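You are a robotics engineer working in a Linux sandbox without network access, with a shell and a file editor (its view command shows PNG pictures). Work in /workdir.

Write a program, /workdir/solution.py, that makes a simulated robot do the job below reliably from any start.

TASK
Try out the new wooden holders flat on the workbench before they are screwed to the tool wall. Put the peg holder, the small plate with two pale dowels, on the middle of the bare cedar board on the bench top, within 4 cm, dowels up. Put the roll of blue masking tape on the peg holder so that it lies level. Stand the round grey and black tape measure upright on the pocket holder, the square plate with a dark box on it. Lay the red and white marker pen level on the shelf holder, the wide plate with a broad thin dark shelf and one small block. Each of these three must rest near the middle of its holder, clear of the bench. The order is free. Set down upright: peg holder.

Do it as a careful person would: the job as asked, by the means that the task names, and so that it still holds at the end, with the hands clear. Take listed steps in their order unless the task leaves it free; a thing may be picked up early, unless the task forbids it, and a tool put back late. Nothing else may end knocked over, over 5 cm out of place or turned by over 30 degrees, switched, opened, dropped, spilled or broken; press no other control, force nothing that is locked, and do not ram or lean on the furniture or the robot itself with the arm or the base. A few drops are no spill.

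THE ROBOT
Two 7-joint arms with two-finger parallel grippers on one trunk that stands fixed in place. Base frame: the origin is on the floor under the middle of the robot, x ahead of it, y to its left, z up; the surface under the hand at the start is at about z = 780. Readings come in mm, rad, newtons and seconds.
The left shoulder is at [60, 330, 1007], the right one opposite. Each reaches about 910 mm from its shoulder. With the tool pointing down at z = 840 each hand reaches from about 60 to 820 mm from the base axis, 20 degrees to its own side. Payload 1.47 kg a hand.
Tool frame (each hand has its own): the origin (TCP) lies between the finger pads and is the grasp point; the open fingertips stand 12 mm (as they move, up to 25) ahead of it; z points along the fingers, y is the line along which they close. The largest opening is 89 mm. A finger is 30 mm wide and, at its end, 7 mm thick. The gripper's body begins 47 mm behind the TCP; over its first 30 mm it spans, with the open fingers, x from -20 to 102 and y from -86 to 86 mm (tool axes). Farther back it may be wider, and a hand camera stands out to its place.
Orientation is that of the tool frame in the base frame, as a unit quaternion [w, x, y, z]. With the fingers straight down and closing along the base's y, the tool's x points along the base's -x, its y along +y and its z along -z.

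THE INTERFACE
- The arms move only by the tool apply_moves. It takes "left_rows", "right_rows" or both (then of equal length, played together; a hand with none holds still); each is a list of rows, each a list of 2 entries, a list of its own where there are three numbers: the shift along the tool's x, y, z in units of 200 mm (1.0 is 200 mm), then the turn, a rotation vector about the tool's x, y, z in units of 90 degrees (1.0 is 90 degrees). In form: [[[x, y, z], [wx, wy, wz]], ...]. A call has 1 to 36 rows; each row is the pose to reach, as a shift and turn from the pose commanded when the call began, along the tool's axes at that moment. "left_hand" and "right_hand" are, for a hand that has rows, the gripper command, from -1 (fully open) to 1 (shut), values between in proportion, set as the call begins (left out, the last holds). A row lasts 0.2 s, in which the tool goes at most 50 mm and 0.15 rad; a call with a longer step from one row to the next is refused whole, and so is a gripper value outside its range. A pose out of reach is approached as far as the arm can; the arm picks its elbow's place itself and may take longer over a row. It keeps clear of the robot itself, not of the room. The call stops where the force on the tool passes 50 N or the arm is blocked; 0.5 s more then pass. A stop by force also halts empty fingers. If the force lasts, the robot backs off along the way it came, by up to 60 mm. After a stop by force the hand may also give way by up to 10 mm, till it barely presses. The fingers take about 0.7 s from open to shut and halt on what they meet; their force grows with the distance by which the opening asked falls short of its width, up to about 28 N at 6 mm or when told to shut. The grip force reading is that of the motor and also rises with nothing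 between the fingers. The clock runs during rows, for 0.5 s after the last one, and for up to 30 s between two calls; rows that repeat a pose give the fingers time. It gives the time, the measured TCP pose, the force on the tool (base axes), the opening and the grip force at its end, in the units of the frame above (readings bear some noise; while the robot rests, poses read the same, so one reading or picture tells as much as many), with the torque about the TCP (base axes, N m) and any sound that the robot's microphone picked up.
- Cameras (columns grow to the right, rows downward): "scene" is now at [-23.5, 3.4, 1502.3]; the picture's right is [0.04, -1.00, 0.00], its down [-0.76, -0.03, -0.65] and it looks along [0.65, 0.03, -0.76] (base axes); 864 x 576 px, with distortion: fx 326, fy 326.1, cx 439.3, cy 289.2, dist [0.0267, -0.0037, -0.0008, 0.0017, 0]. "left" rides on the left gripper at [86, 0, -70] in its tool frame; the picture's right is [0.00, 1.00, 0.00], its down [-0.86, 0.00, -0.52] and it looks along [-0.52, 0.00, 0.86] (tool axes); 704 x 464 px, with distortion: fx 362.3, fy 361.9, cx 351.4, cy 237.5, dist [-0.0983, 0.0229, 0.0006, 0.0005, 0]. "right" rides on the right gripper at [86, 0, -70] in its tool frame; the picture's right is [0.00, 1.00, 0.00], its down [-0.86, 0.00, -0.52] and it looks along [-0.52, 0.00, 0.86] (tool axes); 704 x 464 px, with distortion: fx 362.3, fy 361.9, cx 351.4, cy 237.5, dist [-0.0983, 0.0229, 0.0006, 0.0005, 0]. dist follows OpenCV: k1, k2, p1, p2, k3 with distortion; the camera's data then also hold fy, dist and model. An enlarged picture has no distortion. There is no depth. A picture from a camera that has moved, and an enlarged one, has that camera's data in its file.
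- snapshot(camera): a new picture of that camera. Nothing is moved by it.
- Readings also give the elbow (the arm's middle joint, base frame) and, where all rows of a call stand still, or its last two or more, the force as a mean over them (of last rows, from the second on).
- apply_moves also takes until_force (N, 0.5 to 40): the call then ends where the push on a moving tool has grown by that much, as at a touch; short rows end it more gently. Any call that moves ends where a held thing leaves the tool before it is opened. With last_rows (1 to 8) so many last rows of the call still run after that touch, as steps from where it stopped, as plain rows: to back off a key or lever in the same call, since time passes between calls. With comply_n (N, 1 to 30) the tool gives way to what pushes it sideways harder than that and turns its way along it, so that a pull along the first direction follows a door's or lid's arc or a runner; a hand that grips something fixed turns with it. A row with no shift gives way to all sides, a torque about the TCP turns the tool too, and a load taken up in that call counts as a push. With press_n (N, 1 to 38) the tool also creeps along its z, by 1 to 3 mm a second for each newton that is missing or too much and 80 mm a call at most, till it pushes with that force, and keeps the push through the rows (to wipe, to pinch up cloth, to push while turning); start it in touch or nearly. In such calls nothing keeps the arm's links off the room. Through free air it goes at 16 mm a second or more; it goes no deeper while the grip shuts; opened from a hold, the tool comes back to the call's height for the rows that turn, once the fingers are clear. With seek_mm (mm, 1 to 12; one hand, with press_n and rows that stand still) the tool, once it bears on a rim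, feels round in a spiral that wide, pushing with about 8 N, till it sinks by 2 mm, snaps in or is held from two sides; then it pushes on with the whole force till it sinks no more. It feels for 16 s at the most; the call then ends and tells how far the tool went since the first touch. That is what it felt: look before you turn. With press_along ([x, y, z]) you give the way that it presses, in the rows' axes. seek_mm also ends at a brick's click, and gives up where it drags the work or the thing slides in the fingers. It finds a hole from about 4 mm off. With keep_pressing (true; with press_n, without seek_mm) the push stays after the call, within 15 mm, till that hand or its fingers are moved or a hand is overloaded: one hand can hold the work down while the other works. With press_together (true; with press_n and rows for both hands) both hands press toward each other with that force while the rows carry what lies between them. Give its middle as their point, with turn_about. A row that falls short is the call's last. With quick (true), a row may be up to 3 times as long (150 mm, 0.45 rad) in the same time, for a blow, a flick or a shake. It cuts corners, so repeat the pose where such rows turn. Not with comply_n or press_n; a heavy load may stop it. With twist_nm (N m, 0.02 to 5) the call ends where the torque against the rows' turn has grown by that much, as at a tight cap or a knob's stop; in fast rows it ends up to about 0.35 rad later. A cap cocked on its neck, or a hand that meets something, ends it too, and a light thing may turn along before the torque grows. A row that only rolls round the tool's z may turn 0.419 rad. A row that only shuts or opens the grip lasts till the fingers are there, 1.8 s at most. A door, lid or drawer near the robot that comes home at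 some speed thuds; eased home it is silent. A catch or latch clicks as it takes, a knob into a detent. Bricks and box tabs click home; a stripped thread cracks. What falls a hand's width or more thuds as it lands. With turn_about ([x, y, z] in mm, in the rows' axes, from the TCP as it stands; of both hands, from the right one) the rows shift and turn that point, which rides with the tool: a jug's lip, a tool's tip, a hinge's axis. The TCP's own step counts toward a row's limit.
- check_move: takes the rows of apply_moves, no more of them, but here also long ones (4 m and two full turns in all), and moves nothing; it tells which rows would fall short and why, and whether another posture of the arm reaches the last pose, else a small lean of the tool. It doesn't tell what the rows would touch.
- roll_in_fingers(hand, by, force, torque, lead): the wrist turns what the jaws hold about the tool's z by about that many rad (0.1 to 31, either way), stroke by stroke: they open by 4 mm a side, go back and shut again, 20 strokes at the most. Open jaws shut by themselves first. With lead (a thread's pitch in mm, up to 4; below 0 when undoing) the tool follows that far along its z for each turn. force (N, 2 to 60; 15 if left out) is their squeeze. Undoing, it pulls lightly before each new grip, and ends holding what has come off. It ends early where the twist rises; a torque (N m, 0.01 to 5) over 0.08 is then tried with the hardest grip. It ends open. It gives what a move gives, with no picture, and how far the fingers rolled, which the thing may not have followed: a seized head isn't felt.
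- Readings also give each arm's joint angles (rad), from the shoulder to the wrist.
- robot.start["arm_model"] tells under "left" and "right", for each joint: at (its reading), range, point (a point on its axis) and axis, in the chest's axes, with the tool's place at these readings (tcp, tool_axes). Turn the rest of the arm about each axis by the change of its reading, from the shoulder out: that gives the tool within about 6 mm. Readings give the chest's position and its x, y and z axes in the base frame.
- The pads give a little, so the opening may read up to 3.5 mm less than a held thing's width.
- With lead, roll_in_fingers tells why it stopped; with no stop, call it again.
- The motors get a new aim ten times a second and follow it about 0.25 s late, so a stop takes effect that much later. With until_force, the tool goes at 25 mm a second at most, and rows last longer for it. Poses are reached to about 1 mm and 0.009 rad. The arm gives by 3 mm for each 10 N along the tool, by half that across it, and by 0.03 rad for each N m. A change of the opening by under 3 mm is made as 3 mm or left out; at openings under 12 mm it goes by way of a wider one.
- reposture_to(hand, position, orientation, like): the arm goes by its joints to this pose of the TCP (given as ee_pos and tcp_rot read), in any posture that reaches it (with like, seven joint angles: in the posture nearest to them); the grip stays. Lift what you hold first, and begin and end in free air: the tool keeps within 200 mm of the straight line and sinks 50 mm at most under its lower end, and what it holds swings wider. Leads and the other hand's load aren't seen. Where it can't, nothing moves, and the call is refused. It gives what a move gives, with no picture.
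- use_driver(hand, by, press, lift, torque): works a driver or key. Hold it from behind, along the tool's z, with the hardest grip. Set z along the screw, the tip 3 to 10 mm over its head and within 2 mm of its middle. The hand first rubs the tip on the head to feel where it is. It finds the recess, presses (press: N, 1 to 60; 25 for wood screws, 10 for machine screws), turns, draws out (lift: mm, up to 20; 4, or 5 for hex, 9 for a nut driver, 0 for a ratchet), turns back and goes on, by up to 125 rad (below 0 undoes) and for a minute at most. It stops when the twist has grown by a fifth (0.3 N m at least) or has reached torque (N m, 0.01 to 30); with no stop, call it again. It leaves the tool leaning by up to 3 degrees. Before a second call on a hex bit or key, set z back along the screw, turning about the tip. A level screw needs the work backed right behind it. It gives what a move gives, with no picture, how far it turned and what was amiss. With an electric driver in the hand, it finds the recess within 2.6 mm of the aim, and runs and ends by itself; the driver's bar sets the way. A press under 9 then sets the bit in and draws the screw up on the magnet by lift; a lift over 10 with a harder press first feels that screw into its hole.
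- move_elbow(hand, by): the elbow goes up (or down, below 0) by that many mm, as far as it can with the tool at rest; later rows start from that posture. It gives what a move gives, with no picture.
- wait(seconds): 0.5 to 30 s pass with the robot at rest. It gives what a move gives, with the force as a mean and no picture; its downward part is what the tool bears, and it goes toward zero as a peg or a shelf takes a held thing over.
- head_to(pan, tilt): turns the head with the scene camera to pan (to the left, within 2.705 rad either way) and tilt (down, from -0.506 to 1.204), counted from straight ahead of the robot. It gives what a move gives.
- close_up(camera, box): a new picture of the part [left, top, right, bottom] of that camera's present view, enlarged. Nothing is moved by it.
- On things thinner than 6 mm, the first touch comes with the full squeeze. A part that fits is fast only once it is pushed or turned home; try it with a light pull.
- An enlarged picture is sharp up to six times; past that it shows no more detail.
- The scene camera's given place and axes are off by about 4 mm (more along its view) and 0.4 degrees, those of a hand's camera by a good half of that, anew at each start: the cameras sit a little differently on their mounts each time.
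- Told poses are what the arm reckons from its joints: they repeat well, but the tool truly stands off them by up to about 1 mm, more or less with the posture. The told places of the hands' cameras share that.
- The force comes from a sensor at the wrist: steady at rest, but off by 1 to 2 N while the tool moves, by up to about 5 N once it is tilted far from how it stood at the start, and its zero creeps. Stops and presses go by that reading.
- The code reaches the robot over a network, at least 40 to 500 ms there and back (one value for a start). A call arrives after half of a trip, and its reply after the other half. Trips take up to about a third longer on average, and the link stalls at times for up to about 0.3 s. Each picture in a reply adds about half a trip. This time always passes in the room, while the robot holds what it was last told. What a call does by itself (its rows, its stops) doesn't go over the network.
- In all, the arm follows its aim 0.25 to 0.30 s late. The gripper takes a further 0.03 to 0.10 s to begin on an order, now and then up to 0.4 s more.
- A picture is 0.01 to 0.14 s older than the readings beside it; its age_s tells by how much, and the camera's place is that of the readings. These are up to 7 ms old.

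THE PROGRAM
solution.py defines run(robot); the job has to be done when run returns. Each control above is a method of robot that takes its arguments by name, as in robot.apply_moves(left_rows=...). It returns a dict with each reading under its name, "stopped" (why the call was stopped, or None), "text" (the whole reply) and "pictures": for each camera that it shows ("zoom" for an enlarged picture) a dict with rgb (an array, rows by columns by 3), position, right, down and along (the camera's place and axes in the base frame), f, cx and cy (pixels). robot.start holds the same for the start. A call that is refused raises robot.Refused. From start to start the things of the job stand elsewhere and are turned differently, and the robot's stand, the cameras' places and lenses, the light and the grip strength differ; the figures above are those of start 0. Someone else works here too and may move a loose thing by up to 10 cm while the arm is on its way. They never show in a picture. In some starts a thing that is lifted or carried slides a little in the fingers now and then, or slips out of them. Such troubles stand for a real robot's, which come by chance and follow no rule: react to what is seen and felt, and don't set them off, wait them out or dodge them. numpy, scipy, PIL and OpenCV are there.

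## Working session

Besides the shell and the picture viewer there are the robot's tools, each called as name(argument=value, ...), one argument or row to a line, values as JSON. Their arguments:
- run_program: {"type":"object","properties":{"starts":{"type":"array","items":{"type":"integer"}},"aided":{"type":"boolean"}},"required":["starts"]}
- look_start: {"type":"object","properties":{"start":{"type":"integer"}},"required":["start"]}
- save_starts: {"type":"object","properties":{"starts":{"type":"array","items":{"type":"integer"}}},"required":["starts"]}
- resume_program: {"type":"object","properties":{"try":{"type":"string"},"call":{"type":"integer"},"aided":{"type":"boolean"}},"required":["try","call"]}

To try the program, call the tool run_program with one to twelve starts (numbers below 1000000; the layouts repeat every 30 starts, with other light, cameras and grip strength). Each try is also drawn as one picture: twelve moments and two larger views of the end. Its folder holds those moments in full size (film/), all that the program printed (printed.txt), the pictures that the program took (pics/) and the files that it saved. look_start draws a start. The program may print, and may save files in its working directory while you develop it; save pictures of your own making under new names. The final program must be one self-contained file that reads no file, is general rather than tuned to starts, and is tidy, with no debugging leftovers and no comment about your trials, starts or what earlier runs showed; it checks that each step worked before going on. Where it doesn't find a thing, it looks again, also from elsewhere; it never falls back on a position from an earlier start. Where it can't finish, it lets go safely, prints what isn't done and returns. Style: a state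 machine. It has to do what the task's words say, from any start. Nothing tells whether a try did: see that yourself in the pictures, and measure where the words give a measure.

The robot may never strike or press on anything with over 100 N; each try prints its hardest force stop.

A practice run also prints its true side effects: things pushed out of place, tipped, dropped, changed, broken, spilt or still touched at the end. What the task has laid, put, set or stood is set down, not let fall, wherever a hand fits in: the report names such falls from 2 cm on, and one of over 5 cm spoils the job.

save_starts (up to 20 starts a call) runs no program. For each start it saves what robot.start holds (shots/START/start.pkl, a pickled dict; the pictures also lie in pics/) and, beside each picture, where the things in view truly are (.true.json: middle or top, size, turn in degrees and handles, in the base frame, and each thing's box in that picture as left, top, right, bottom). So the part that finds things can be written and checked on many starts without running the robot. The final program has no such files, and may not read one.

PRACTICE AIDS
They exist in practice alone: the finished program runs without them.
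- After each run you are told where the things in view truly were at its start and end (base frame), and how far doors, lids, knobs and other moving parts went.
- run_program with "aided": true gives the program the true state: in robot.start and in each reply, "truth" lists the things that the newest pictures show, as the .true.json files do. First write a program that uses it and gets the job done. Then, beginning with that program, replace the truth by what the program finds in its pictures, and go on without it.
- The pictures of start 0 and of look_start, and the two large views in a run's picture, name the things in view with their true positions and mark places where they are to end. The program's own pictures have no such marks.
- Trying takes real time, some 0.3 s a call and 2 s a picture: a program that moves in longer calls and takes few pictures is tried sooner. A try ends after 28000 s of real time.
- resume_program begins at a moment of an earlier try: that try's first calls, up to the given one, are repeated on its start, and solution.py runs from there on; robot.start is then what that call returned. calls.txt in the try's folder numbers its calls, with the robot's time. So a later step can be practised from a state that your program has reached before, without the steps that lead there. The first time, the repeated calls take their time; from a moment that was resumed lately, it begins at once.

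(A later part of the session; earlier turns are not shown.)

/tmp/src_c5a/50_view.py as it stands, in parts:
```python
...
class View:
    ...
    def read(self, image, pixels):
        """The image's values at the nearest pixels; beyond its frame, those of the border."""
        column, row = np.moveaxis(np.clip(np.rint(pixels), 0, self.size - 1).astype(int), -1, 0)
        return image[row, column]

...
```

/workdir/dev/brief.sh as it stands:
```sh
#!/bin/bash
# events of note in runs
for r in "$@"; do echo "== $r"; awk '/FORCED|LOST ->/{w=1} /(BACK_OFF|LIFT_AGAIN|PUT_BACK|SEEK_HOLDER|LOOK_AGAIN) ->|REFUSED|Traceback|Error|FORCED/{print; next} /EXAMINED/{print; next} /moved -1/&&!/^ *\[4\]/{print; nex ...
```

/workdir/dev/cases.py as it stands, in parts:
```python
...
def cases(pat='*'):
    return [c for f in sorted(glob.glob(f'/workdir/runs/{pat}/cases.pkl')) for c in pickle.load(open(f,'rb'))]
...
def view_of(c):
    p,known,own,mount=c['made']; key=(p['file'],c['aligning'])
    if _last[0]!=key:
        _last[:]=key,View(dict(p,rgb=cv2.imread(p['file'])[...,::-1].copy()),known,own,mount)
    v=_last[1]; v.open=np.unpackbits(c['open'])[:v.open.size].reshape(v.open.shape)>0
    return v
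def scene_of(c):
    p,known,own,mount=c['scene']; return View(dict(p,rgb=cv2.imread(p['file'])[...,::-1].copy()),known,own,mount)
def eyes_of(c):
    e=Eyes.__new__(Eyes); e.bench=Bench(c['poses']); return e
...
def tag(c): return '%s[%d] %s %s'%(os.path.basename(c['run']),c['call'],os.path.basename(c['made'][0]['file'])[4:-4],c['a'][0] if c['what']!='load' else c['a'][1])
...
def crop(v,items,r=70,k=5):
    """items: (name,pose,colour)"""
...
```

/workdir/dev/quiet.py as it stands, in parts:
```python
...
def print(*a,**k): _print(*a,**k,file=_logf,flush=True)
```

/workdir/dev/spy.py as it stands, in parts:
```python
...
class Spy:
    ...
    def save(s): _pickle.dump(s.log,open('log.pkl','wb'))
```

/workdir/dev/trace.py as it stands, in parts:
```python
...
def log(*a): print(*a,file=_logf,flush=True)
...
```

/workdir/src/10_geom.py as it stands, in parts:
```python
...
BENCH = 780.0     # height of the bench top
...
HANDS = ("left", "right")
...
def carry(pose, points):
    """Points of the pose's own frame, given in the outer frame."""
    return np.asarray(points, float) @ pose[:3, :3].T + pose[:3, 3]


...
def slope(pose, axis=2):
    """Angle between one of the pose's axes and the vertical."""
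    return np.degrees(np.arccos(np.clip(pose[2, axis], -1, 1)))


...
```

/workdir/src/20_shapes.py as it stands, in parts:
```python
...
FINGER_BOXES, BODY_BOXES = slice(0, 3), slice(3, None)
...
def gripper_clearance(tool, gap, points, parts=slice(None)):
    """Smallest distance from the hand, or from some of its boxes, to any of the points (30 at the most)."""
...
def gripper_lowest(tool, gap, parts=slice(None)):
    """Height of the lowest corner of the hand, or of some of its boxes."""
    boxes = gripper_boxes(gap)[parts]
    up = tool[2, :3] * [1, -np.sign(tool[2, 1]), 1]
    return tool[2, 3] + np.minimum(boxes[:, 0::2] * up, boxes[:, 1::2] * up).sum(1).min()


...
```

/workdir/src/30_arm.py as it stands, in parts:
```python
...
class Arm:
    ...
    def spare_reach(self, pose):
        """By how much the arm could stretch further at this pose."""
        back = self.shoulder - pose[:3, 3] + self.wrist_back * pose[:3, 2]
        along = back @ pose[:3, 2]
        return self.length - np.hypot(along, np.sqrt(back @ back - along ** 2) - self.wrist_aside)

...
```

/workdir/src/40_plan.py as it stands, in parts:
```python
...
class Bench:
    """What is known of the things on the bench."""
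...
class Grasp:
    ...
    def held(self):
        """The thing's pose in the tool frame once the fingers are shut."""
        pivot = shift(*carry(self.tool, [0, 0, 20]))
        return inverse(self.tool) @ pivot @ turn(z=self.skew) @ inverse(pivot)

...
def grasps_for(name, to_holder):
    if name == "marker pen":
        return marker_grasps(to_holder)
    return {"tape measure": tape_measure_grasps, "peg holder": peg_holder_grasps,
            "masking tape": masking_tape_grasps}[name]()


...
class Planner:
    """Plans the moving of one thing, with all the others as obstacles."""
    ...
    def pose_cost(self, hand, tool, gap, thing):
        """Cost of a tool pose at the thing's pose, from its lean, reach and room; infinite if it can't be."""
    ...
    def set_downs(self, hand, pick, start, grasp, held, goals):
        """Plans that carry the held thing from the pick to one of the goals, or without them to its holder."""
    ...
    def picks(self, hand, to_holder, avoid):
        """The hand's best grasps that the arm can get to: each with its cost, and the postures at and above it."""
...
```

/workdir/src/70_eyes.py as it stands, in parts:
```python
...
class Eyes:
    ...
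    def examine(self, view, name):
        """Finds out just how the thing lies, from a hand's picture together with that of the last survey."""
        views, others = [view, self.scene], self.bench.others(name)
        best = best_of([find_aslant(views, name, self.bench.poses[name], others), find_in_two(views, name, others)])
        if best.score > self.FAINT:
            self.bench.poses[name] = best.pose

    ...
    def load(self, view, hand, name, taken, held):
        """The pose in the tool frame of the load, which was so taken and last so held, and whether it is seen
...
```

```bash
cd /workdir && dev/brief.sh runs/016_* && grep -h FINAL runs/016_*/log.txt | awk '{print}' | sed 's/FINAL //' | paste - - - - | cut -c1-230
```

```text
== runs/016_start30
[11] t=43 BACK_OFF -> SURVEY tcp [687.   3. 917.]
[17] marker pen EXAMINED 0.69/0 0.69/0 0.69/0 0.69/0 moved 1 [783.  33. 789.] err [-0. -1. -1.] tilt 0/54 top [776.0, 804.0]
== runs/016_start31
== runs/016_start32
== runs/016_start33
== runs/016_start34
[12] t=52 BACK_OFF -> SURVEY tcp [ 804. -106.  894.]
[43] marker pen EXAMINED 0.73/0 0.73/0 0.54/0 0.73/0 moved 2 [554. 127. 789.] err [-2. -1. -0.] tilt 0/0 top [780.0, 798.0]
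== runs/016_start35
[32] marker pen EXAMINED 0.68/0 0.68/0 0.35/34 0.56/32 moved 1 [617. 149. 805.] err [ 1. -0. -0.] tilt 0/0 top [796.0, 814.0]
== runs/016_start36
== runs/016_start37
[32] marker pen EXAMINED 0.61/0 0.61/0 0.40/29 0.39/42 moved 1 [569. 230. 789.] err [ 2. -0. -0.] tilt 0/0 top [780.0, 798.0]
== runs/016_start38
== runs/016_start39
== runs/016_start40
== runs/016_start41
[7] pocket holder GONE far 0.25 moved -1  
[7] peg holder SEEN far 0.74 moved -1 [331. 183. 780.] err [2. 0. 0.] tilt 0/0 top [780.0, 872.0]
[7] tape measure SEEN far 0.63 moved -1 [ 374. -198.  813.] err [1. 0. 1.] tilt 0/1 top [780.0, 847.0]
[11] pocket holder SEEN far 0.51 moved -1 [ 450. -375.  780.] err [ 0.  1. -0.] tilt 0/0 top [780.0, 856.0]
[11] t=62 LOOK_AGAIN -> CHOOSE 
marker pen [-23.1   3.3  24.6] True tries 2	tape measure [ -0.4 -13.5 109.5] True tries 1	peg holder [ 0.5  0.7 16. ] True tries 1	masking tape [-32.2  -0.3  28.3] True tries 1
marker pen [-25.1   2.7  24.6] True tries 1	tape measure [  0.6 -13.8 109.5] True tries 1	peg holder [-0.7  1.9 16. ] True tries 1	masking tape [31.4  0.4 28.3] True tries 1
marker pen [-21.1   3.2  24.6] True tries 1	tape measure [ -1.5 -13.  109.5] True tries 1	peg holder [ 1.   1.8 16. ] True tries 1	masking tape [32.6 -2.1 28.3] True tries 1
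marker pen [-19.7   1.6  24.6] True tries 1	tape measure [  1.4 -14.2 109.5] True tries 1	peg holder [ 0.8  0.3 16. ] True tries 1	masking tape [-31.3  -0.1  28.3] True tries 1
marker pen [20.   2.3 24.6] True tries 3	tape measure [  1.  -13.6 109.5] True tries 1	peg holder [-0.5 -0.5 16. ] True tries 1	masking tape [-34.4  -2.5  28.3] True tries 1
marker pen [17.3  1.5 24.6] True tries 2	tape measure [  2.5 -12.4 109.5] True tries 1	peg holder [ 0.5  4.4 16. ] True tries 1	masking tape [31.3  3.3 28.3] True tries 1
marker pen [-21.2   0.2  24.6] True tries 1	tape measure [  0.7 -14.6 109.5] True tries 1	peg holder [-2.7  1.2 16. ] True tries 1	masking tape [33.1  0.3 28.3] True tries 1
marker pen [-20.6   2.   24.6] True tries 2	tape measure [  0.4 -13.1 109.5] True tries 1	peg holder [ 0.2  1.4 16. ] True tries 1	masking tape [32.9 -0.7 28.3] True tries 1
marker pen [-21.5   4.2  24.6] True tries 1	tape measure [  0.8 -12.9 109.5] True tries 1	peg holder [-0.4  3.8 16. ] True tries 1	masking tape [-32.1   2.6  28.3] True tries 1
marker pen [21.8  1.  24.6] True tries 1	tape measure [  0.  -14.5 109.5] True tries 1	peg holder [-0.7 -2.9 16. ] True tries 1	masking tape [-31.6  -0.1  28.3] True tries 1
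marker pen [22.2  3.9 24.6] True tries 1	tape measure [ -0.6 -13.6 109.5] True tries 1	peg holder [ 1.9  4.1 16. ] True tries 1	masking tape [-32.6   2.6  28.3] True tries 1
marker pen [-22.5   2.9  24.6] True tries 1	tape measure [ -0.5 -14.1 109.5] True tries 1	peg holder [ 0.7 -0.6 16. ] True tries 1	masking tape [32.5  0.6 28.3] True tries 1
```

View /workdir/runs/016_start34/film.png

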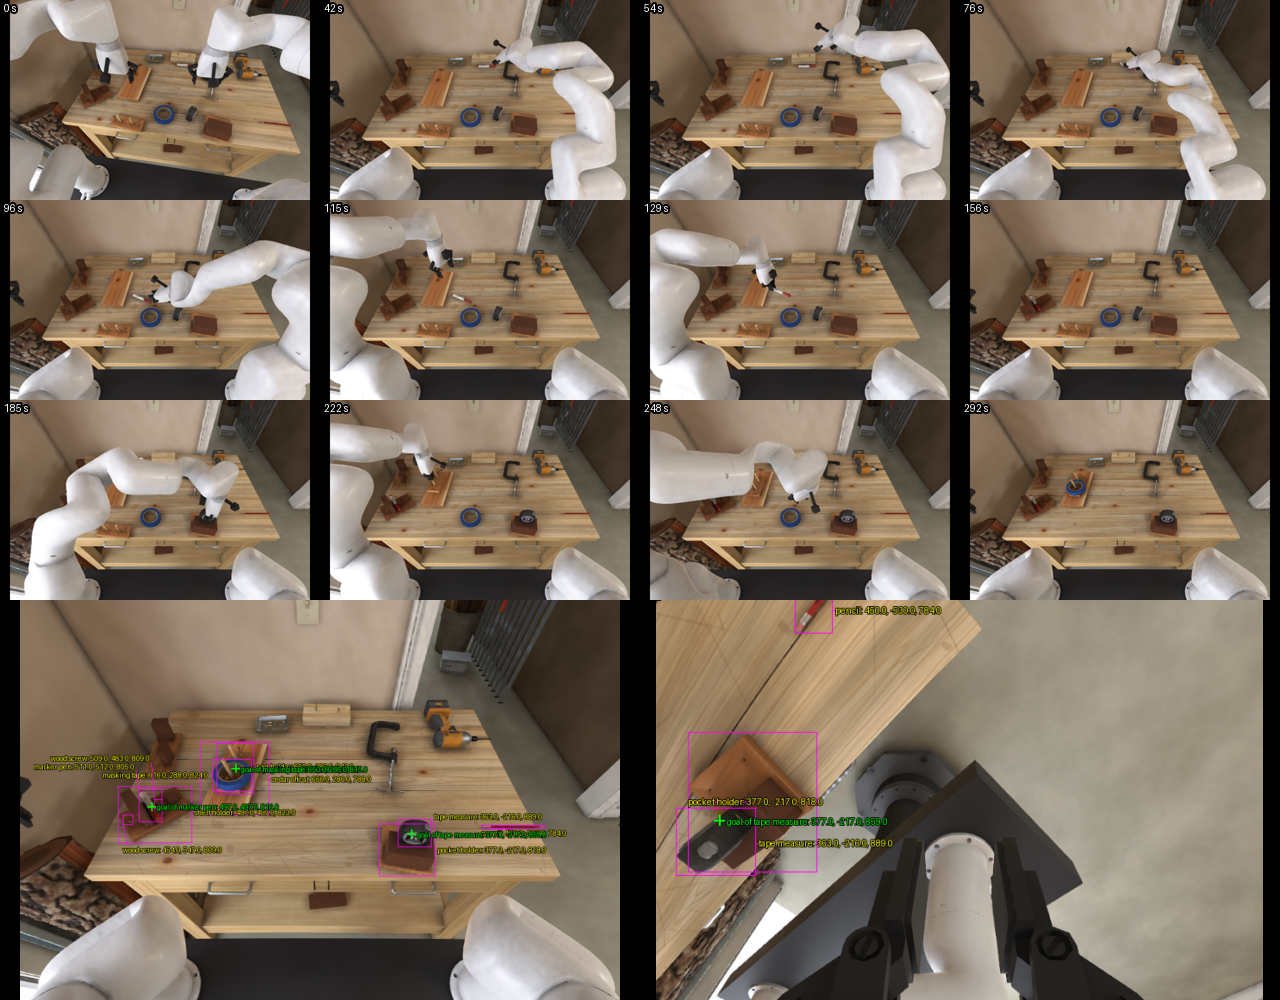

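```bash
cd /workdir && ls runs/016_start34/ runs/016_start34/film | head -40; python3 -c "
from PIL import Image
im=Image.open('runs/016_start34/film.png'); print(im.size)
im.crop((20,720,460,880)).resize((1320,480),Image.LANCZOS).save('/tmp/z.png')"
```

```text
runs/016_start34/:
calls.txt
film
film.png
log.pkl
log.txt
pics
printed.txt
solution.py

runs/016_start34/film:
00_0s.png
01_42s.png
02_54s.png
03_76s.png
04_96s.png
05_115s.png
06_129s.png
07_156s.png
08_185s.png
09_222s.png
10_248s.png
11_292s.png
(1280, 1000)
```

View /tmp/z.png

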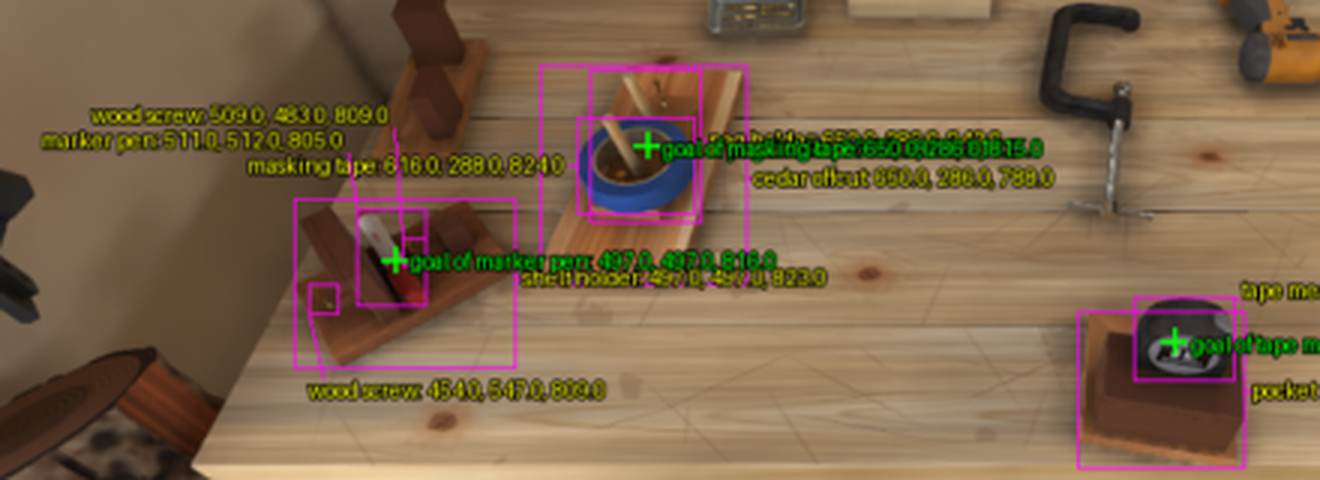

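```bash
cd /workdir && ls; ls runs | sed 's/_start.*//' | uniq -c; ls dev; for r in runs/00[1-8]*; do echo "== $r $(wc -l < $r/calls.txt)"; head -c 300 $r/printed.txt | head -4; done 2>/dev/null | head -90
```

```text
build.sh
dev
lay.py
pics
runs
shots
solution.py
src
start0
v
      1 002
      1 003
      1 004
      1 005
      6 006
     12 007
      2 008
     12 009
      8 010
      8 014
      8 015
     12 016
aided1.py
base.py
brief.sh
cam.py
cases.py
colstat.py
colstat2.py
colstat3.py
colstat4.py
data.py
drops.py
edit.py
ex1.py
ex2.py
ex3.py
far.py
fing.py
fing2.py
fing3.py
inhand.py
kin.py
lib.py
meas.py
meas2.py
meas3.py
mont.py
ov.py
ovc.py
ovt.py
quiet.py
replay.py
show.py
showfalse.py
simik.py
spy.py
tcal.py
tcal2.py
tfalse.py
tfit.py
tnear.py
tnear_show.py
tplan.py
trace.py
tsurvey.py
tumble.py
== runs/002_start1 65
[{'name': 'peg holder', 'centre': [372.0, 210.0, 826.0], 'size': [170.0, 70.0, 92.0], 'yaw': 89.0, 'tilt': 0, 'foot_top_z': [780.0, 872.0]}, {'name': 'cedar offcut', 'centre': [564.0, -2.0, 788.0], 'size': [300.0, 138.0, 16.0], 'yaw': -87.0, 'tilt': 0, 'foot_top_z': [780.0, 796.0]}, {'name': 'maskin== runs/003_start1 38
post right [250, -520, 1080] [-1.19 -0.75  0.26  2.32  0.17  1.55  2.14] 4.276570954962079e-13 [-1.171, -0.75, 0.246, 2.323, 0.168, 1.552, 2.149] [249.7, -519.8, 1080.3] 6.1 None
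post left [250, 520, 1080] [-1.19 -0.75  0.26  2.32  0.17  1.55  2.14] 3.750340920335109e-13 [-1.159, -0.745, 0.243, 2.32== runs/004_start0 101
marker pen left cost 3.4532821801222813  skew 0 lean 7.999999999999972
  [8] entry t=14 tcp [641.9  27.2 979.6] gap 34.6 0.1 F [0.1, 0.1, 0.1] (array([100.7,   2.1, 206.4]), [757.0, -29.0, 789.0], -25.0, 0, [780.0, 798.0])
  [10] hover t=16 tcp [685.6   3.9 918.7] gap 34.6 0.1 F [0.1, 0.1, 0.2] (arr== runs/005_start0 122
['stopped', 'text', 'clock', 'left_ee_pos', 'left_tcp_rot', 'left_ft_force', 'left_moment', 'left_finger_gap', 'left_finger_force', 'left_joint angles', 'left_elbow', 'right_ee_pos', 'right_tcp_rot', 'right_ft_force', 'right_moment', 'right_finger_gap', 'right_finger_force', 'right_joint angles', 'r== runs/006_start1 101
== runs/006_start2 101
== runs/006_start3 113
== runs/006_start4 156
== runs/006_start5 125
== runs/006_start6 101
== runs/007_start10 123
== runs/007_start11 123
== runs/007_start12 130
== runs/007_start13 133
== runs/007_start14 146
== runs/007_start15 130
== runs/007_start16 123
== runs/007_start17 105
== runs/007_start4 168
== runs/007_start7 130
== runs/007_start8 105
== runs/007_start9 105
== runs/008_start1 138
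== runs/008_start13 165
```

```bash
cd /workdir && cat dev/ex1.py | head -80; echo ------; cat runs/002_start1/printed.txt | cut -c1-260 | tail -40; echo; cat dev/ex3.py | head -60
```

```text
def run(robot):
    b=Bot(robot)
    T={t['name']:t for t in robot.start['truth']}
    print(robot.start['truth'])
    pics=[]
    def shot(cam,tag,box=None):
        t=time.time()
        rep=robot.snapshot(camera=cam) if box is None else robot.close_up(camera=cam,box=box)
        for k,p in rep['pictures'].items(): pics.append((tag,k,p,rep.get('truth')))
        print('shot',tag,list(rep.keys()),[(k,p['rgb'].shape) for k,p in rep['pictures'].items()],time.time()-t)
    def view(h,name,az,el,dist,z=815):
        c=np.array(T[name]['centre']);c[2]=z
        p,R=b.lookpose(c,np.radians(az),np.radians(el),dist)
        print(name,az,el,p)
        p0,R0=b.pose(h)
        if p[2]<905: print('low');return
        rep=b.move(h,p,R)
        shot(h,(name,az,el))
        shot(h,(name,az,el,'z'),[176,116,528,348])
    rep=b.move('right',[400,-300,1080],DOWN); print(rep['text'])
    for name in ('peg holder','shelf holder'):
        for az,el,d in ((0,88,260),(-80,80,260),(-80,45,290),(0,45,290),(60,45,290)):
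            view('left',name,az,el,d)
    b.move('left',[400,400,1080],DOWN)
    for name,L in (('pocket holder',((0,88,280),(58,45,290),(-32,45,290),(-100,45,290))),('tape measure',((0,88,260),(24,45,290),(100,45,290))),('masking tape',((30,88,260),(30,50,280))),('marker pen',((20,50,280),(20,70,240)))):
        for az,el,d in L: view('right',name,az,el,d)
    pickle.dump(pics,open('pics.pkl','wb'))
------
pocket holder 58 45 [ 363.44276509 -407.91016136  972.60737804]
move right [ 363. -408.  973.] err [ 9.5 11.4  4.4] [-0.045  0.076 -0.109] None [] [1.768, -2.021, -0.668, 2.363, -1.189, 2.344, -3.065] [0.2, -0.6, 0.1]
shot ('pocket holder', 58, 45) ['stopped', 'text', 'taken', 'truth', 'pictures'] [('right', (464, 704, 3))] 0.8423941135406494
shot ('pocket holder', 58, 45, 'z') ['stopped', 'text', '1.92 times; it has an f, cx and cy of its own', 'truth', 'pictures'] [('zoom', (461, 704, 3))] 0.9906408786773682
pocket holder -32 45 [ 330.08983864 -263.44276509  972.60737804]
move right [ 330. -263.  973.] err [ 0.   0.5 -1. ] [-0.005 -0.002  0.001] None [] [1.593, -1.318, -0.75, 2.644, -0.969, 1.747, -1.361] [0.2, -0.1, 0.0]
shot ('pocket holder', -32, 45) ['stopped', 'text', 'taken', 'truth', 'pictures'] [('right', (464, 704, 3))] 1.2141966819763184
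shot ('pocket holder', -32, 45, 'z') ['stopped', 'text', '1.92 times; it has an f, cx and cy of its own', 'truth', 'pictures'] [('zoom', (461, 704, 3))] 0.8007879257202148
pocket holder -100 45 [ 437.20543854 -215.75182737  972.60737804]
move right [ 437. -216.  973.] err [ 0.9 -0.3  0.1] [ 0.005  0.004 -0.004] None [] [1.892, -0.642, -1.225, 2.122, -0.724, 1.536, -0.459] [-0.3, 0.0, 0.4]
shot ('pocket holder', -100, 45) ['stopped', 'text', 'taken', 'truth', 'pictures'] [('right', (464, 704, 3))] 1.1044347286224365
shot ('pocket holder', -100, 45, 'z') ['stopped', 'text', '1.92 times; it has an f, cx and cy of its own', 'truth', 'pictures'] [('zoom', (461, 704, 3))] 0.9079861640930176
tape measure 0 88 [ 447.85791677 -146.          971.78582447]
move right [ 448. -146.  972.] err [-1.2  0.   0.2] [-0.    -0.     0.006] None [] [2.45, -1.164, -1.408, 1.635, -0.695, 1.948, -2.028] [0.5, 0.4, 0.6]
shot ('tape measure', 0, 88) ['stopped', 'text', 'taken', 'truth', 'pictures'] [('right', (464, 704, 3))] 1.2164456844329834
shot ('tape measure', 0, 88, 'z') ['stopped', 'text', '1.92 times; it has an f, cx and cy of its own', 'truth', 'pictures'] [('zoom', (461, 704, 3))] 0.8828122615814209
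tape measure 24 45 [ 320.22303356 -188.64265285  972.60737804]
move right [ 320. -189.  973.] err [-0.1  0.4 -0.5] [-0.005 -0.008 -0.008] None [] [1.827, -1.477, -0.801, 2.663, -1.047, 1.691, -2.114] [0.2, -0.5, -0.6]
shot ('tape measure', 24, 45) ['stopped', 'text', 'taken', 'truth', 'pictures'] [('right', (464, 704, 3))] 0.9096176624298096
shot ('tape measure', 24, 45, 'z') ['stopped', 'text', '1.92 times; it has an f, cx and cy of its own', 'truth', 'pictures'] [('zoom', (461, 704, 3))] 0.8634917736053467
tape measure 100 45 [ 434.20543854 -249.24817263  972.60737804]
move right [ 434. -249.  973.] err [-39.8  22.   -0.5] [ 0.002  0.009 -0.461] None [] [2.189, -2.019, -0.74, 2.384, -1.293, 2.211, -3.065] [0.4, -0.4, -0.2]
shot ('tape measure', 100, 45) ['stopped', 'text', 'taken', 'truth', 'pictures'] [('right', (464, 704, 3))] 1.2811970710754395
shot ('tape measure', 100, 45, 'z') ['stopped', 'text', '1.92 times; it has an f, cx and cy of its own', 'truth', 'pictures'] [('zoom', (461, 704, 3))] 0.9278600215911865
masking tape 30 88 [416.58976523  34.92895838 971.78582447]
move right [417.  35. 972.] err [ -1.1 -20.5  -0.2] [ 0.044 -0.041  0.053] None [] [3.065, -1.073, -1.6, 1.302, -0.764, 2.011, -2.393] [-0.5, 0.7, 1.2]
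shot ('masking tape', 30, 88) ['stopped', 'text', 'taken', 'truth', 'pictures'] [('right', (464, 704, 3))] 0.9126842021942139
shot ('masking tape', 30, 88, 'z') ['stopped', 'text', '1.92 times; it has an f, cx and cy of its own', 'truth', 'pictures'] [('zoom', (461, 704, 3))] 0.8915424346923828
masking tape 30 50 [316.01316409 -23.13896936 973.48428562]
move right [316. -23. 973.] err [-0.1 -0.8 -0.5] [-0.001 -0.004 -0.002] None [] [2.361, -1.042, -1.073, 2.321, -1.007, 1.464, -1.991] [0.2, -0.6, -0.1]
shot ('masking tape', 30, 50) ['stopped', 'text', 'taken', 'truth', 'pictures'] [('right', (464, 704, 3))] 1.2053077220916748
shot ('masking tape', 30, 50, 'z') ['stopped', 'text', '1.92 times; it has an f, cx and cy of its own', 'truth', 'pictures'] [('zoom', (461, 704, 3))] 0.8763589859008789
marker pen 20 50 [644.80464289 -40.82475268 973.48428562]
move right [645. -41. 973.] err [-0.   0.9 -1.6] [-0.003  0.011  0.004] None [] [2.84, -1.1, -1.609, 1.272, -1.19, 1.555, -2.513] [0.2, 0.1, -0.3]
shot ('marker pen', 20, 50) ['stopped', 'text', 'taken', 'truth', 'pictures'] [('right', (464, 704, 3))] 0.8406836986541748
shot ('marker pen', 20, 50, 'z') ['stopped', 'text', '1.92 times; it has an f, cx and cy of its own', 'truth', 'pictures'] [('zoom', (461, 704, 3))] 0.8674449920654297
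marker pen 20 70 [713.37107026 -15.86861405 955.16236904]
move right [713. -16. 955.] err [-47.8 -17.9  12.9] [ 0.088 -0.233  0.003] None [] [3.056, -1.138, -1.691, 0.932, -1.173, 1.686, -2.642] [-0.1, -0.2, -0.1]
shot ('marker pen', 20, 70) ['stopped', 'text', 'taken', 'truth', 'pictures'] [('right', (464, 704, 3))] 1.1099262237548828
shot ('marker pen', 20, 70, 'z') ['stopped', 'text', '1.92 times; it has an f, cx and cy of its own', 'truth', 'pictures'] [('zoom', (461, 704, 3))] 0.9578139781951904

def run(robot):
    np.set_printoptions(precision=1,suppress=True,linewidth=200)
    print([k for k in robot.start])
    b=Bot(robot); h='left'
    def T():
        t={t['name']:t for t in b.st['truth']}; return t['masking tape'],t['peg holder']
    def rel(w):
        r,p=T(); y=np.radians(p['yaw']); d=Rz(-y)@(np.array(r['centre'])-p['centre'])
        print(w,'rel',d,'ring',r['centre'],r['tilt'],r['foot_top_z'],'peg',p['centre'],p['yaw'],p['tilt'],'F',b.st[h+'_ft_force'],b.st['stopped'] and b.st['stopped'][:30]); return d
    def go(d,step=2,**k):
        p,R=b.pose(h); rows=b.rows(h,p+d,R,step)[:36]; b.upd(robot.apply_moves(left_rows=rows,**k))
    def local(v): return Rz(np.radians(T()[1]['yaw']))@np.array(v,float)
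    d=rel('start')
    go(local([-d[0],11.5-d[1],0]),10); d=rel('over both'); go(local([-d[0],11.5-d[1],0]),2); rel('over both')
    for dx in (0,0.7,-1.4):
        go(local([dx,0,0]),1)
        go(np.array([0,0,882-T()[0]['foot_top_z'][0]]),1,until_force=4); rel('down')
        go(np.array([0,0,893-T()[0]['foot_top_z'][0]]),3)
    d=rel('up'); go(local([42-d[0],8-d[1],0]),10); go(np.array([0,0,855-T()[0]['foot_top_z'][0]]),4,until_force=5); rel('round one')
    for i in range(6): go(local([-3,0,0])); rel('toward other')
    go(local([36,0,0]),4)
    for i in range(5): go(local([2,0,0])); rel('away')
    d=rel('.'); go(local([42-d[0],2-d[1],0]),4); go(np.array([0,0,815-T()[0]['foot_top_z'][0]]),3,until_force=5)
    for i in range(7): go(local([-2.5,0,0])); rel('low toward')
```

View /workdir/runs/002_start1/film.png

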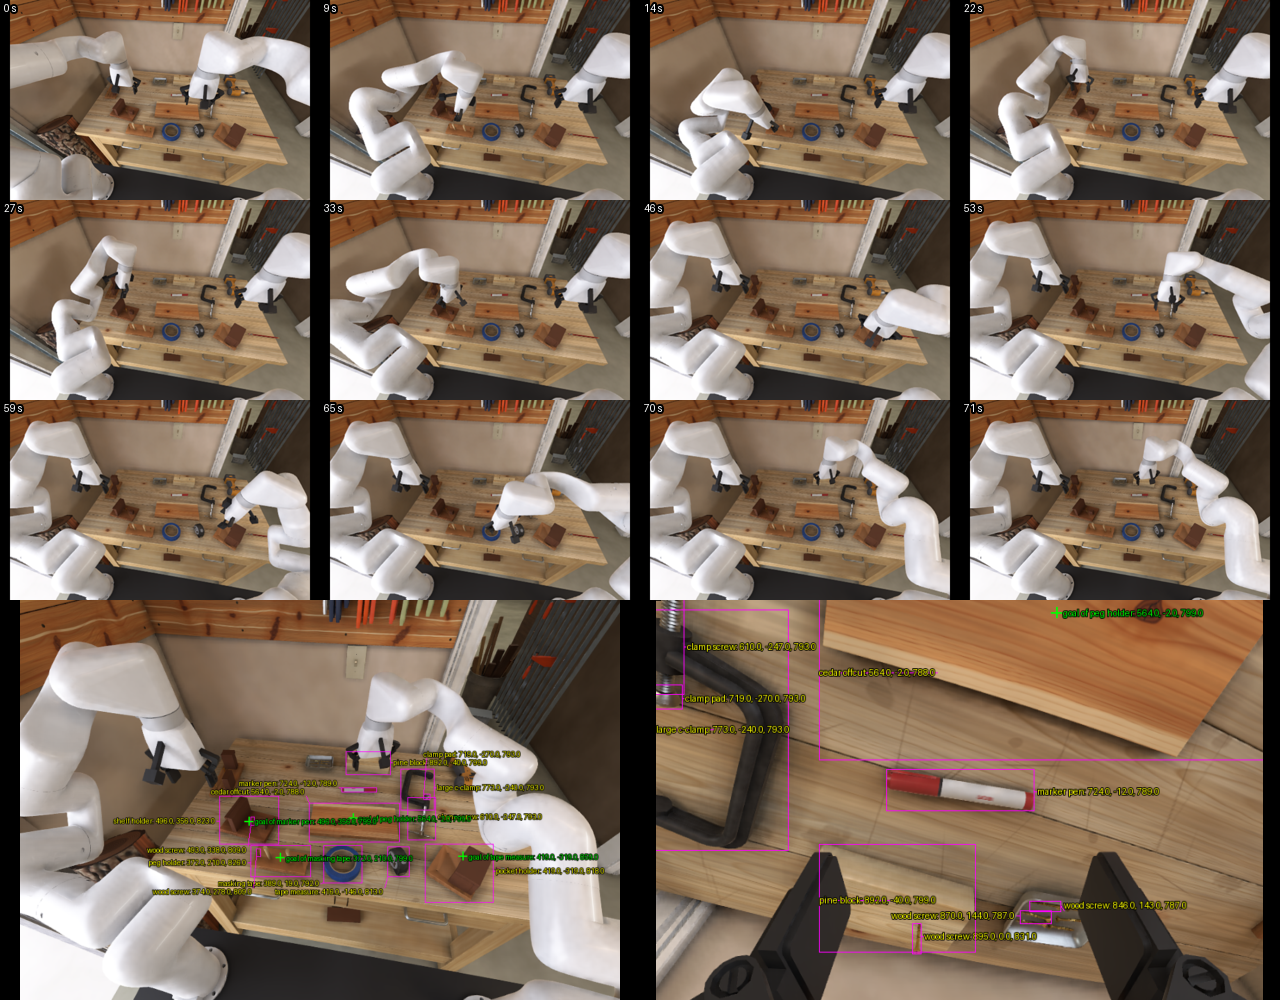

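```bash
cd /workdir && cp -r src /tmp/src_c6a && cat dev/cases.py dev/lib.py && cat > /tmp/b.py <<'E'
exec(open('/workdir/dev/cases.py').read())
n='tape measure'
out=[]
for c in cases('015*'):
    if c['what']=='examine' and abs(c['truth'][n]['tilt'])>20:
        key=(c['run'],tuple(np.round(np.array(c['truth'][n]['centre'])/8)))
        if key in [o[0] for o in out]: continue
        out.append((key,c))
k=int(sys.argv[1]); res=[]
for key,c in out[k::2]:
    st=pickle.load(open(c['run']+'/log.pkl','rb'))[0][3]
    e=eyes_of(c); e.scene=scene_of(c); e.examine(view_of(c),n)
    res.append((tag(c),st['arm_model'],st['chest position'],dict(e.bench.poses),e.bench.clutter))
    print(tag(c),slope(e.bench.poses[n]),c['truth'][n],flush=True)
pickle.dump(res,open('/tmp/rolled%d.pkl'%k,'wb'))
E
for k in 0 1; do OMP_NUM_THREADS=1 python3 /tmp/b.py $k > /tmp/b$k.txt 2>&1 & done; wait; cat /tmp/b0.txt /tmp/b1.txt | cut -c1-220
```

```text
exec(open('/workdir/dev/lib.py').read())
import os
def cases(pat='*'):
    return [c for f in sorted(glob.glob(f'/workdir/runs/{pat}/cases.pkl')) for c in pickle.load(open(f,'rb'))]
_last=[None,None]
def view_of(c):
    p,known,own,mount=c['made']; key=(p['file'],c['aligning'])
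    if _last[0]!=key:
        _last[:]=key,View(dict(p,rgb=cv2.imread(p['file'])[...,::-1].copy()),known,own,mount)
    v=_last[1]; v.open=np.unpackbits(c['open'])[:v.open.size].reshape(v.open.shape)>0
    return v
def scene_of(c):
    p,known,own,mount=c['scene']; return View(dict(p,rgb=cv2.imread(p['file'])[...,::-1].copy()),known,own,mount)
def eyes_of(c):
    e=Eyes.__new__(Eyes); e.bench=Bench(c['poses']); return e
def err(c,n,pose):
    t=c['truth'].get(n); return np.linalg.norm(carry(pose,SHAPES[n].centre)-t['centre']) if t else np.nan
def tag(c): return '%s[%d] %s %s'%(os.path.basename(c['run']),c['call'],os.path.basename(c['made'][0]['file'])[4:-4],c['a'][0] if c['what']!='load' else c['a'][1])
def tone_image(v):
    return np.clip(np.exp(v.tones@np.linalg.inv(TONE_AXES).T+[5.12,4.92,4.65])-10,0,255).astype(np.uint8)[...,::-1].copy()
def crop(v,items,r=70,k=5):
    """items: (name,pose,colour)"""
    m=v.project(carry(items[0][1],SHAPES[items[0][0]].centre)); A=np.float32([[k,0,(r-m[0])*k],[0,k,(r-m[1])*k]])
    im=tone_image(v); im[~v.open]=im[~v.open]//2+np.uint8([60,0,0]); im=cv2.warpAffine(im,A,(2*r*k,2*r*k),flags=cv2.INTER_CUBIC)
    for name,pose,col in items:
        sh=SHAPES[name]
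        for u in v.project(carry(pose,sh.edges[sh.shown_edges(carry(inverse(pose),v.eye),600),0])): cv2.circle(im,tuple(np.int32(A@[*u,1]).tolist()),1,col,-1)
    return im
import glob,pickle,json,time,sys
for f in sorted(glob.glob('/workdir/src/[0-8]*.py')): exec(compile(open(f).read(),f,'exec'))
np.set_printoptions(precision=1,suppress=True,linewidth=200)
NAME={'cedar offcut':'cedar board'}
def truth_poses(things):
    P={}
    for t in things:
        n=NAME.get(t['name'],t['name'])
        if n not in SHAPES: continue
        c=list(t['centre'])
        if n in('masking tape','tape measure','marker pen'): c[2]=sum(t['foot_top_z'])/2
        else: c[2]=t['foot_top_z'][0]
        P[n]=shift(*c)@turn(z=t['yaw'])
    return P
def start_truth(s):
    return sum((json.load(open(f'/workdir/shots/{s}/pics/000_{c}.true.json'))['things'] for c in('scene','left','right')),[])
015_start13[25] right tape measure 104.11169789780146 {'name': 'tape measure', 'centre': [514.0, -34.0, 814.0], 'size': [72.0, 32.0, 67.0], 'yaw': 54.0, 'tilt': 103, 'foot_top_z': [771.0, 857.0]}
015_start13[118] right tape measure 155.65893296754697 {'name': 'tape measure', 'centre': [425.0, -131.0, 813.0], 'size': [72.0, 32.0, 67.0], 'yaw': 31.0, 'tilt': 155, 'foot_top_z': [767.0, 859.0]}
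015_start13[174] right tape measure 98.87050270286322 {'name': 'tape measure', 'centre': [495.0, -96.0, 814.0], 'size': [72.0, 32.0, 67.0], 'yaw': 34.0, 'tilt': 101, 'foot_top_z': [772.0, 856.0]}
015_start13[396] right tape measure 99.13288121634139 {'name': 'tape measure', 'centre': [470.0, -97.0, 814.0], 'size': [72.0, 32.0, 67.0], 'yaw': 33.0, 'tilt': 101, 'foot_top_z': [772.0, 856.0]}
015_start42[59] right tape measure 153.6290984287614 {'name': 'tape measure', 'centre': [485.0, -177.0, 813.0], 'size': [72.0, 32.0, 67.0], 'yaw': 18.0, 'tilt': 151, 'foot_top_z': [767.0, 860.0]}
015_start42[250] right tape measure 100.90550211696929 {'name': 'tape measure', 'centre': [393.0, -135.0, 814.0], 'size': [72.0, 32.0, 67.0], 'yaw': 13.0, 'tilt': 101, 'foot_top_z': [772.0, 856.0]}
015_start13[73] right tape measure 104.11772076277121 {'name': 'tape measure', 'centre': [457.0, -105.0, 814.0], 'size': [72.0, 32.0, 67.0], 'yaw': 26.0, 'tilt': 103, 'foot_top_z': [771.0, 857.0]}
015_start13[147] right tape measure 99.70945002308417 {'name': 'tape measure', 'centre': [491.0, -97.0, 814.0], 'size': [72.0, 32.0, 67.0], 'yaw': 33.0, 'tilt': 101, 'foot_top_z': [772.0, 856.0]}
015_start13[311] right tape measure 99.61605341072192 {'name': 'tape measure', 'centre': [468.0, -97.0, 814.0], 'size': [72.0, 32.0, 67.0], 'yaw': 33.0, 'tilt': 101, 'foot_top_z': [772.0, 856.0]}
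015_start35[25] left tape measure 90.00000012054669 {'name': 'tape measure', 'centre': [455.0, -137.0, 796.0], 'size': [72.0, 32.0, 67.0], 'yaw': -154.0, 'tilt': 90, 'foot_top_z': [780.0, 812.0]}
015_start42[87] right tape measure 100.76631197295217 {'name': 'tape measure', 'centre': [415.0, -76.0, 814.0], 'size': [72.0, 32.0, 67.0], 'yaw': 6.0, 'tilt': 101, 'foot_top_z': [772.0, 856.0]}
015_start8[49] right tape measure 101.87190820069975 {'name': 'tape measure', 'centre': [441.0, -50.0, 814.0], 'size': [72.0, 32.0, 67.0], 'yaw': -139.0, 'tilt': 101, 'foot_top_z': [772.0, 856.0]}
```

```bash
cd /workdir && cat > /tmp/c.py <<'E'
exec(open('/workdir/dev/lib.py').read())
n='tape measure'
R=[r for k in (0,1) for r in pickle.load(open('/tmp/rolled%d.pkl'%k,'rb'))]
for tg,model,chest,poses,clutter in R:
    if not any(w in tg for w in sys.argv[1:]): continue
    arms={h:Arm(model[h],np.array(chest)) for h in HANDS}
    B=Bench(poses,clutter); P=Planner(arms,B,n); th=poses[n]
    print(tg,th[:3,3],'up axis',th[:3,2].round(2),{k:v[:2,3].round() for k,v in poses.items()})
    for h in HANDS:
        ok={id(g) for g,*_ in P.picks(h,True,())}
        for g in grasps_for(n,True):
            pick=th@g.tool; lean=180-slope(pick); l2=180-slope(g.tool)
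            if lean<70 and g.width==35 and l2<75:
                print('  ',h,'lean %.0f -> %.0f cam_up %.2f'%(lean,l2,pick[2,0]),'cost %.1f'%P.pose_cost(h,pick,g.opening,th),'spare %.0f'%arms[h].spare_reach(pick),'own %.0f'%P.own_parts[h].query(carry(pick,[0,0,-300]))[0],'bodylow %.0f'%(gripper_lowest(pick,g.opening,BODY_BOXES)-BENCH),'clear %.0f'%gripper_clearance(pick,g.opening,P.obstacles),'pickok',id(g) in ok,
                  'setdowns',len(P.set_downs(h,pick,None,g,g.held(),None)))
E
OMP_NUM_THREADS=1 python3 /tmp/c.py '13[311]' '42[250]' '8[49]' '13[147]'
```

```text
015_start42[250] right tape measure [ 394.9 -134.7  816.6] up axis [ 1.   0.1 -0.2] {'cedar board': array([584., -20.]), 'pocket holder': array([ 344., -306.]), 'shelf holder': array([687., 284.]), 'peg holder': array([423., 241.]), 'masking tape': array([442.,  55.]), 'marker pen': array([ 775., -171.]), 'tape measure': array([ 395., -135.])}
   left lean 26 -> 75 cam_up -0.44 cost 0.5 spare 92 own 480 bodylow 42 clear 26 pickok True setdowns 0
   left lean 26 -> 75 cam_up 0.44 cost 0.5 spare 92 own 480 bodylow 48 clear 30 pickok True setdowns 0
   left lean 41 -> 60 cam_up -0.65 cost inf spare 57 own 529 bodylow 10 clear -4 pickok False setdowns 8
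   left lean 41 -> 60 cam_up 0.65 cost 1.4 spare 57 own 529 bodylow 42 clear 30 pickok False setdowns 8
   left lean 56 -> 45 cam_up -0.83 cost inf spare 23 own 577 bodylow -21 clear -8 pickok False setdowns 8
   left lean 56 -> 45 cam_up 0.83 cost 3.8 spare 23 own 577 bodylow 34 clear 30 pickok False setdowns 8
   right lean 26 -> 75 cam_up -0.44 cost 0.5 spare 225 own 517 bodylow 42 clear 26 pickok True setdowns 0
   right lean 26 -> 75 cam_up 0.44 cost 0.5 spare 225 own 517 bodylow 48 clear 30 pickok False setdowns 0
   right lean 41 -> 60 cam_up -0.65 cost inf spare 166 own 575 bodylow 10 clear -4 pickok False setdowns 15
   right lean 41 -> 60 cam_up 0.65 cost 1.4 spare 166 own 575 bodylow 42 clear 30 pickok False setdowns 15
   right lean 56 -> 45 cam_up -0.83 cost inf spare 113 own 624 bodylow -21 clear -8 pickok False setdowns 15
   right lean 56 -> 45 cam_up 0.83 cost 2.6 spare 113 own 624 bodylow 34 clear 30 pickok False setdowns 15
015_start13[147] right tape measure [491.9 -95.7 816. ] up axis [ 0.8  0.5 -0.2] {'cedar board': array([640., -25.]), 'pocket holder': array([ 460., -287.]), 'shelf holder': array([527., 383.]), 'peg holder': array([440., 172.]), 'masking tape': array([422.,  20.]), 'marker pen': array([822., -72.]), 'tape measure': array([492., -96.])}
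   left lean 25 -> 75 cam_up -0.42 cost 0.5 spare 81 own 590 bodylow 45 clear 29 pickok True setdowns 0
   left lean 25 -> 75 cam_up 0.42 cost 0.5 spare 81 own 590 bodylow 47 clear 30 pickok True setdowns 0
   left lean 40 -> 60 cam_up -0.64 cost inf spare 57 own 653 bodylow 12 clear -2 pickok False setdowns 8
   left lean 40 -> 60 cam_up 0.64 cost 1.3 spare 57 own 653 bodylow 42 clear 30 pickok True setdowns 8
   left lean 55 -> 45 cam_up -0.82 cost inf spare 31 own 709 bodylow -19 clear -7 pickok False setdowns 8
   left lean 55 -> 45 cam_up 0.82 cost 3.0 spare 31 own 709 bodylow 35 clear 19 pickok False setdowns 8
   left lean 70 -> 30 cam_up -0.94 cost inf spare 6 own 736 bodylow -46 clear -2 pickok False setdowns 9
   left lean 70 -> 30 cam_up 0.94 cost inf spare 6 own 736 bodylow 11 clear -4 pickok False setdowns 9
   right lean 25 -> 75 cam_up -0.42 cost 0.5 spare 120 own 621 bodylow 45 clear 29 pickok True setdowns 0
   right lean 25 -> 75 cam_up 0.42 cost 0.5 spare 120 own 621 bodylow 47 clear 30 pickok False setdowns 0
   right lean 40 -> 60 cam_up -0.64 cost inf spare 58 own 652 bodylow 12 clear -2 pickok False setdowns 19
   right lean 40 -> 60 cam_up 0.64 cost 1.3 spare 58 own 652 bodylow 42 clear 30 pickok False setdowns 19
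   right lean 55 -> 45 cam_up -0.82 cost inf spare 2 own 668 bodylow -19 clear -7 pickok False setdowns 19
   right lean 55 -> 45 cam_up 0.82 cost inf spare 2 own 668 bodylow 35 clear 19 pickok False setdowns 19
   right lean 70 -> 30 cam_up -0.94 cost inf spare -47 own 691 bodylow -46 clear -2 pickok False setdowns 20
   right lean 70 -> 30 cam_up 0.94 cost inf spare -47 own 691 bodylow 11 clear -4 pickok False setdowns 20
015_start13[311] right tape measure [469.1 -95.6 815.9] up axis [ 0.8  0.5 -0.2] {'cedar board': array([640., -25.]), 'pocket holder': array([ 460., -287.]), 'shelf holder': array([527., 383.]), 'peg holder': array([440., 172.]), 'masking tape': array([423.,  20.]), 'marker pen': array([822., -72.]), 'tape measure': array([469., -96.])}
   left lean 25 -> 75 cam_up -0.42 cost 0.5 spare 99 own 576 bodylow 45 clear 22 pickok True setdowns 0
   left lean 25 -> 75 cam_up 0.42 cost 0.5 spare 99 own 576 bodylow 47 clear 22 pickok True setdowns 0
   left lean 40 -> 60 cam_up -0.64 cost inf spare 75 own 638 bodylow 12 clear -2 pickok False setdowns 8
   left lean 40 -> 60 cam_up 0.64 cost 1.3 spare 75 own 638 bodylow 41 clear 23 pickok True setdowns 8
   left lean 55 -> 45 cam_up -0.82 cost inf spare 50 own 690 bodylow -19 clear -7 pickok False setdowns 8
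   left lean 55 -> 45 cam_up 0.82 cost 2.4 spare 50 own 690 bodylow 35 clear 20 pickok False setdowns 8
   left lean 70 -> 30 cam_up -0.94 cost inf spare 26 own 716 bodylow -46 clear -2 pickok False setdowns 9
   left lean 70 -> 30 cam_up 0.94 cost inf spare 26 own 716 bodylow 11 clear 1 pickok False setdowns 9
   right lean 25 -> 75 cam_up -0.42 cost 0.5 spare 140 own 601 bodylow 45 clear 22 pickok True setdowns 0
   right lean 25 -> 75 cam_up 0.42 cost 0.5 spare 140 own 601 bodylow 47 clear 22 pickok False setdowns 0
   right lean 40 -> 60 cam_up -0.64 cost inf spare 78 own 639 bodylow 12 clear -2 pickok False setdowns 19
   right lean 40 -> 60 cam_up 0.64 cost 1.3 spare 78 own 639 bodylow 41 clear 23 pickok False setdowns 19
   right lean 55 -> 45 cam_up -0.82 cost inf spare 22 own 654 bodylow -19 clear -7 pickok False setdowns 19
   right lean 55 -> 45 cam_up 0.82 cost 3.7 spare 22 own 654 bodylow 35 clear 20 pickok False setdowns 19
   right lean 70 -> 30 cam_up -0.94 cost inf spare -27 own 676 bodylow -46 clear -2 pickok False setdowns 20
   right lean 70 -> 30 cam_up 0.94 cost inf spare -27 own 676 bodylow 11 clear 1 pickok False setdowns 20
015_start8[49] right tape measure [442.3 -48.6 813.4] up axis [-0.8 -0.6 -0.2] {'cedar board': array([ 607., -100.]), 'pocket holder': array([ 383., -353.]), 'shelf holder': array([489., 311.]), 'peg holder': array([370., 102.]), 'masking tape': array([360., -24.]), 'marker pen': array([688., 101.]), 'tape measure': array([442., -49.])}
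   left lean 27 -> 75 cam_up -0.45 cost inf spare 188 own 347 bodylow 37 clear -3 pickok False setdowns 0
   left lean 27 -> 75 cam_up 0.45 cost inf spare 188 own 347 bodylow 43 clear -3 pickok False setdowns 0
   left lean 42 -> 60 cam_up -0.67 cost inf spare 185 own 277 bodylow 4 clear -2 pickok False setdowns 4
   left lean 42 -> 60 cam_up 0.67 cost inf spare 185 own 277 bodylow 37 clear -2 pickok False setdowns 4
   left lean 57 -> 45 cam_up -0.84 cost inf spare 177 own 227 bodylow -26 clear -2 pickok False setdowns 4
   left lean 57 -> 45 cam_up 0.84 cost inf spare 177 own 227 bodylow 28 clear -2 pickok False setdowns 4
   right lean 27 -> 75 cam_up -0.45 cost inf spare 353 own 347 bodylow 37 clear -3 pickok False setdowns 0
   right lean 27 -> 75 cam_up 0.45 cost inf spare 353 own 347 bodylow 43 clear -3 pickok False setdowns 0
   right lean 42 -> 60 cam_up -0.67 cost inf spare 387 own 277 bodylow 4 clear -2 pickok False setdowns 15
   right lean 42 -> 60 cam_up 0.67 cost inf spare 387 own 277 bodylow 37 clear -2 pickok False setdowns 15
   right lean 57 -> 45 cam_up -0.84 cost inf spare 389 own 227 bodylow -26 clear -2 pickok False setdowns 15
   right lean 57 -> 45 cam_up 0.84 cost inf spare 389 own 227 bodylow 28 clear -2 pickok False setdowns 15
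```

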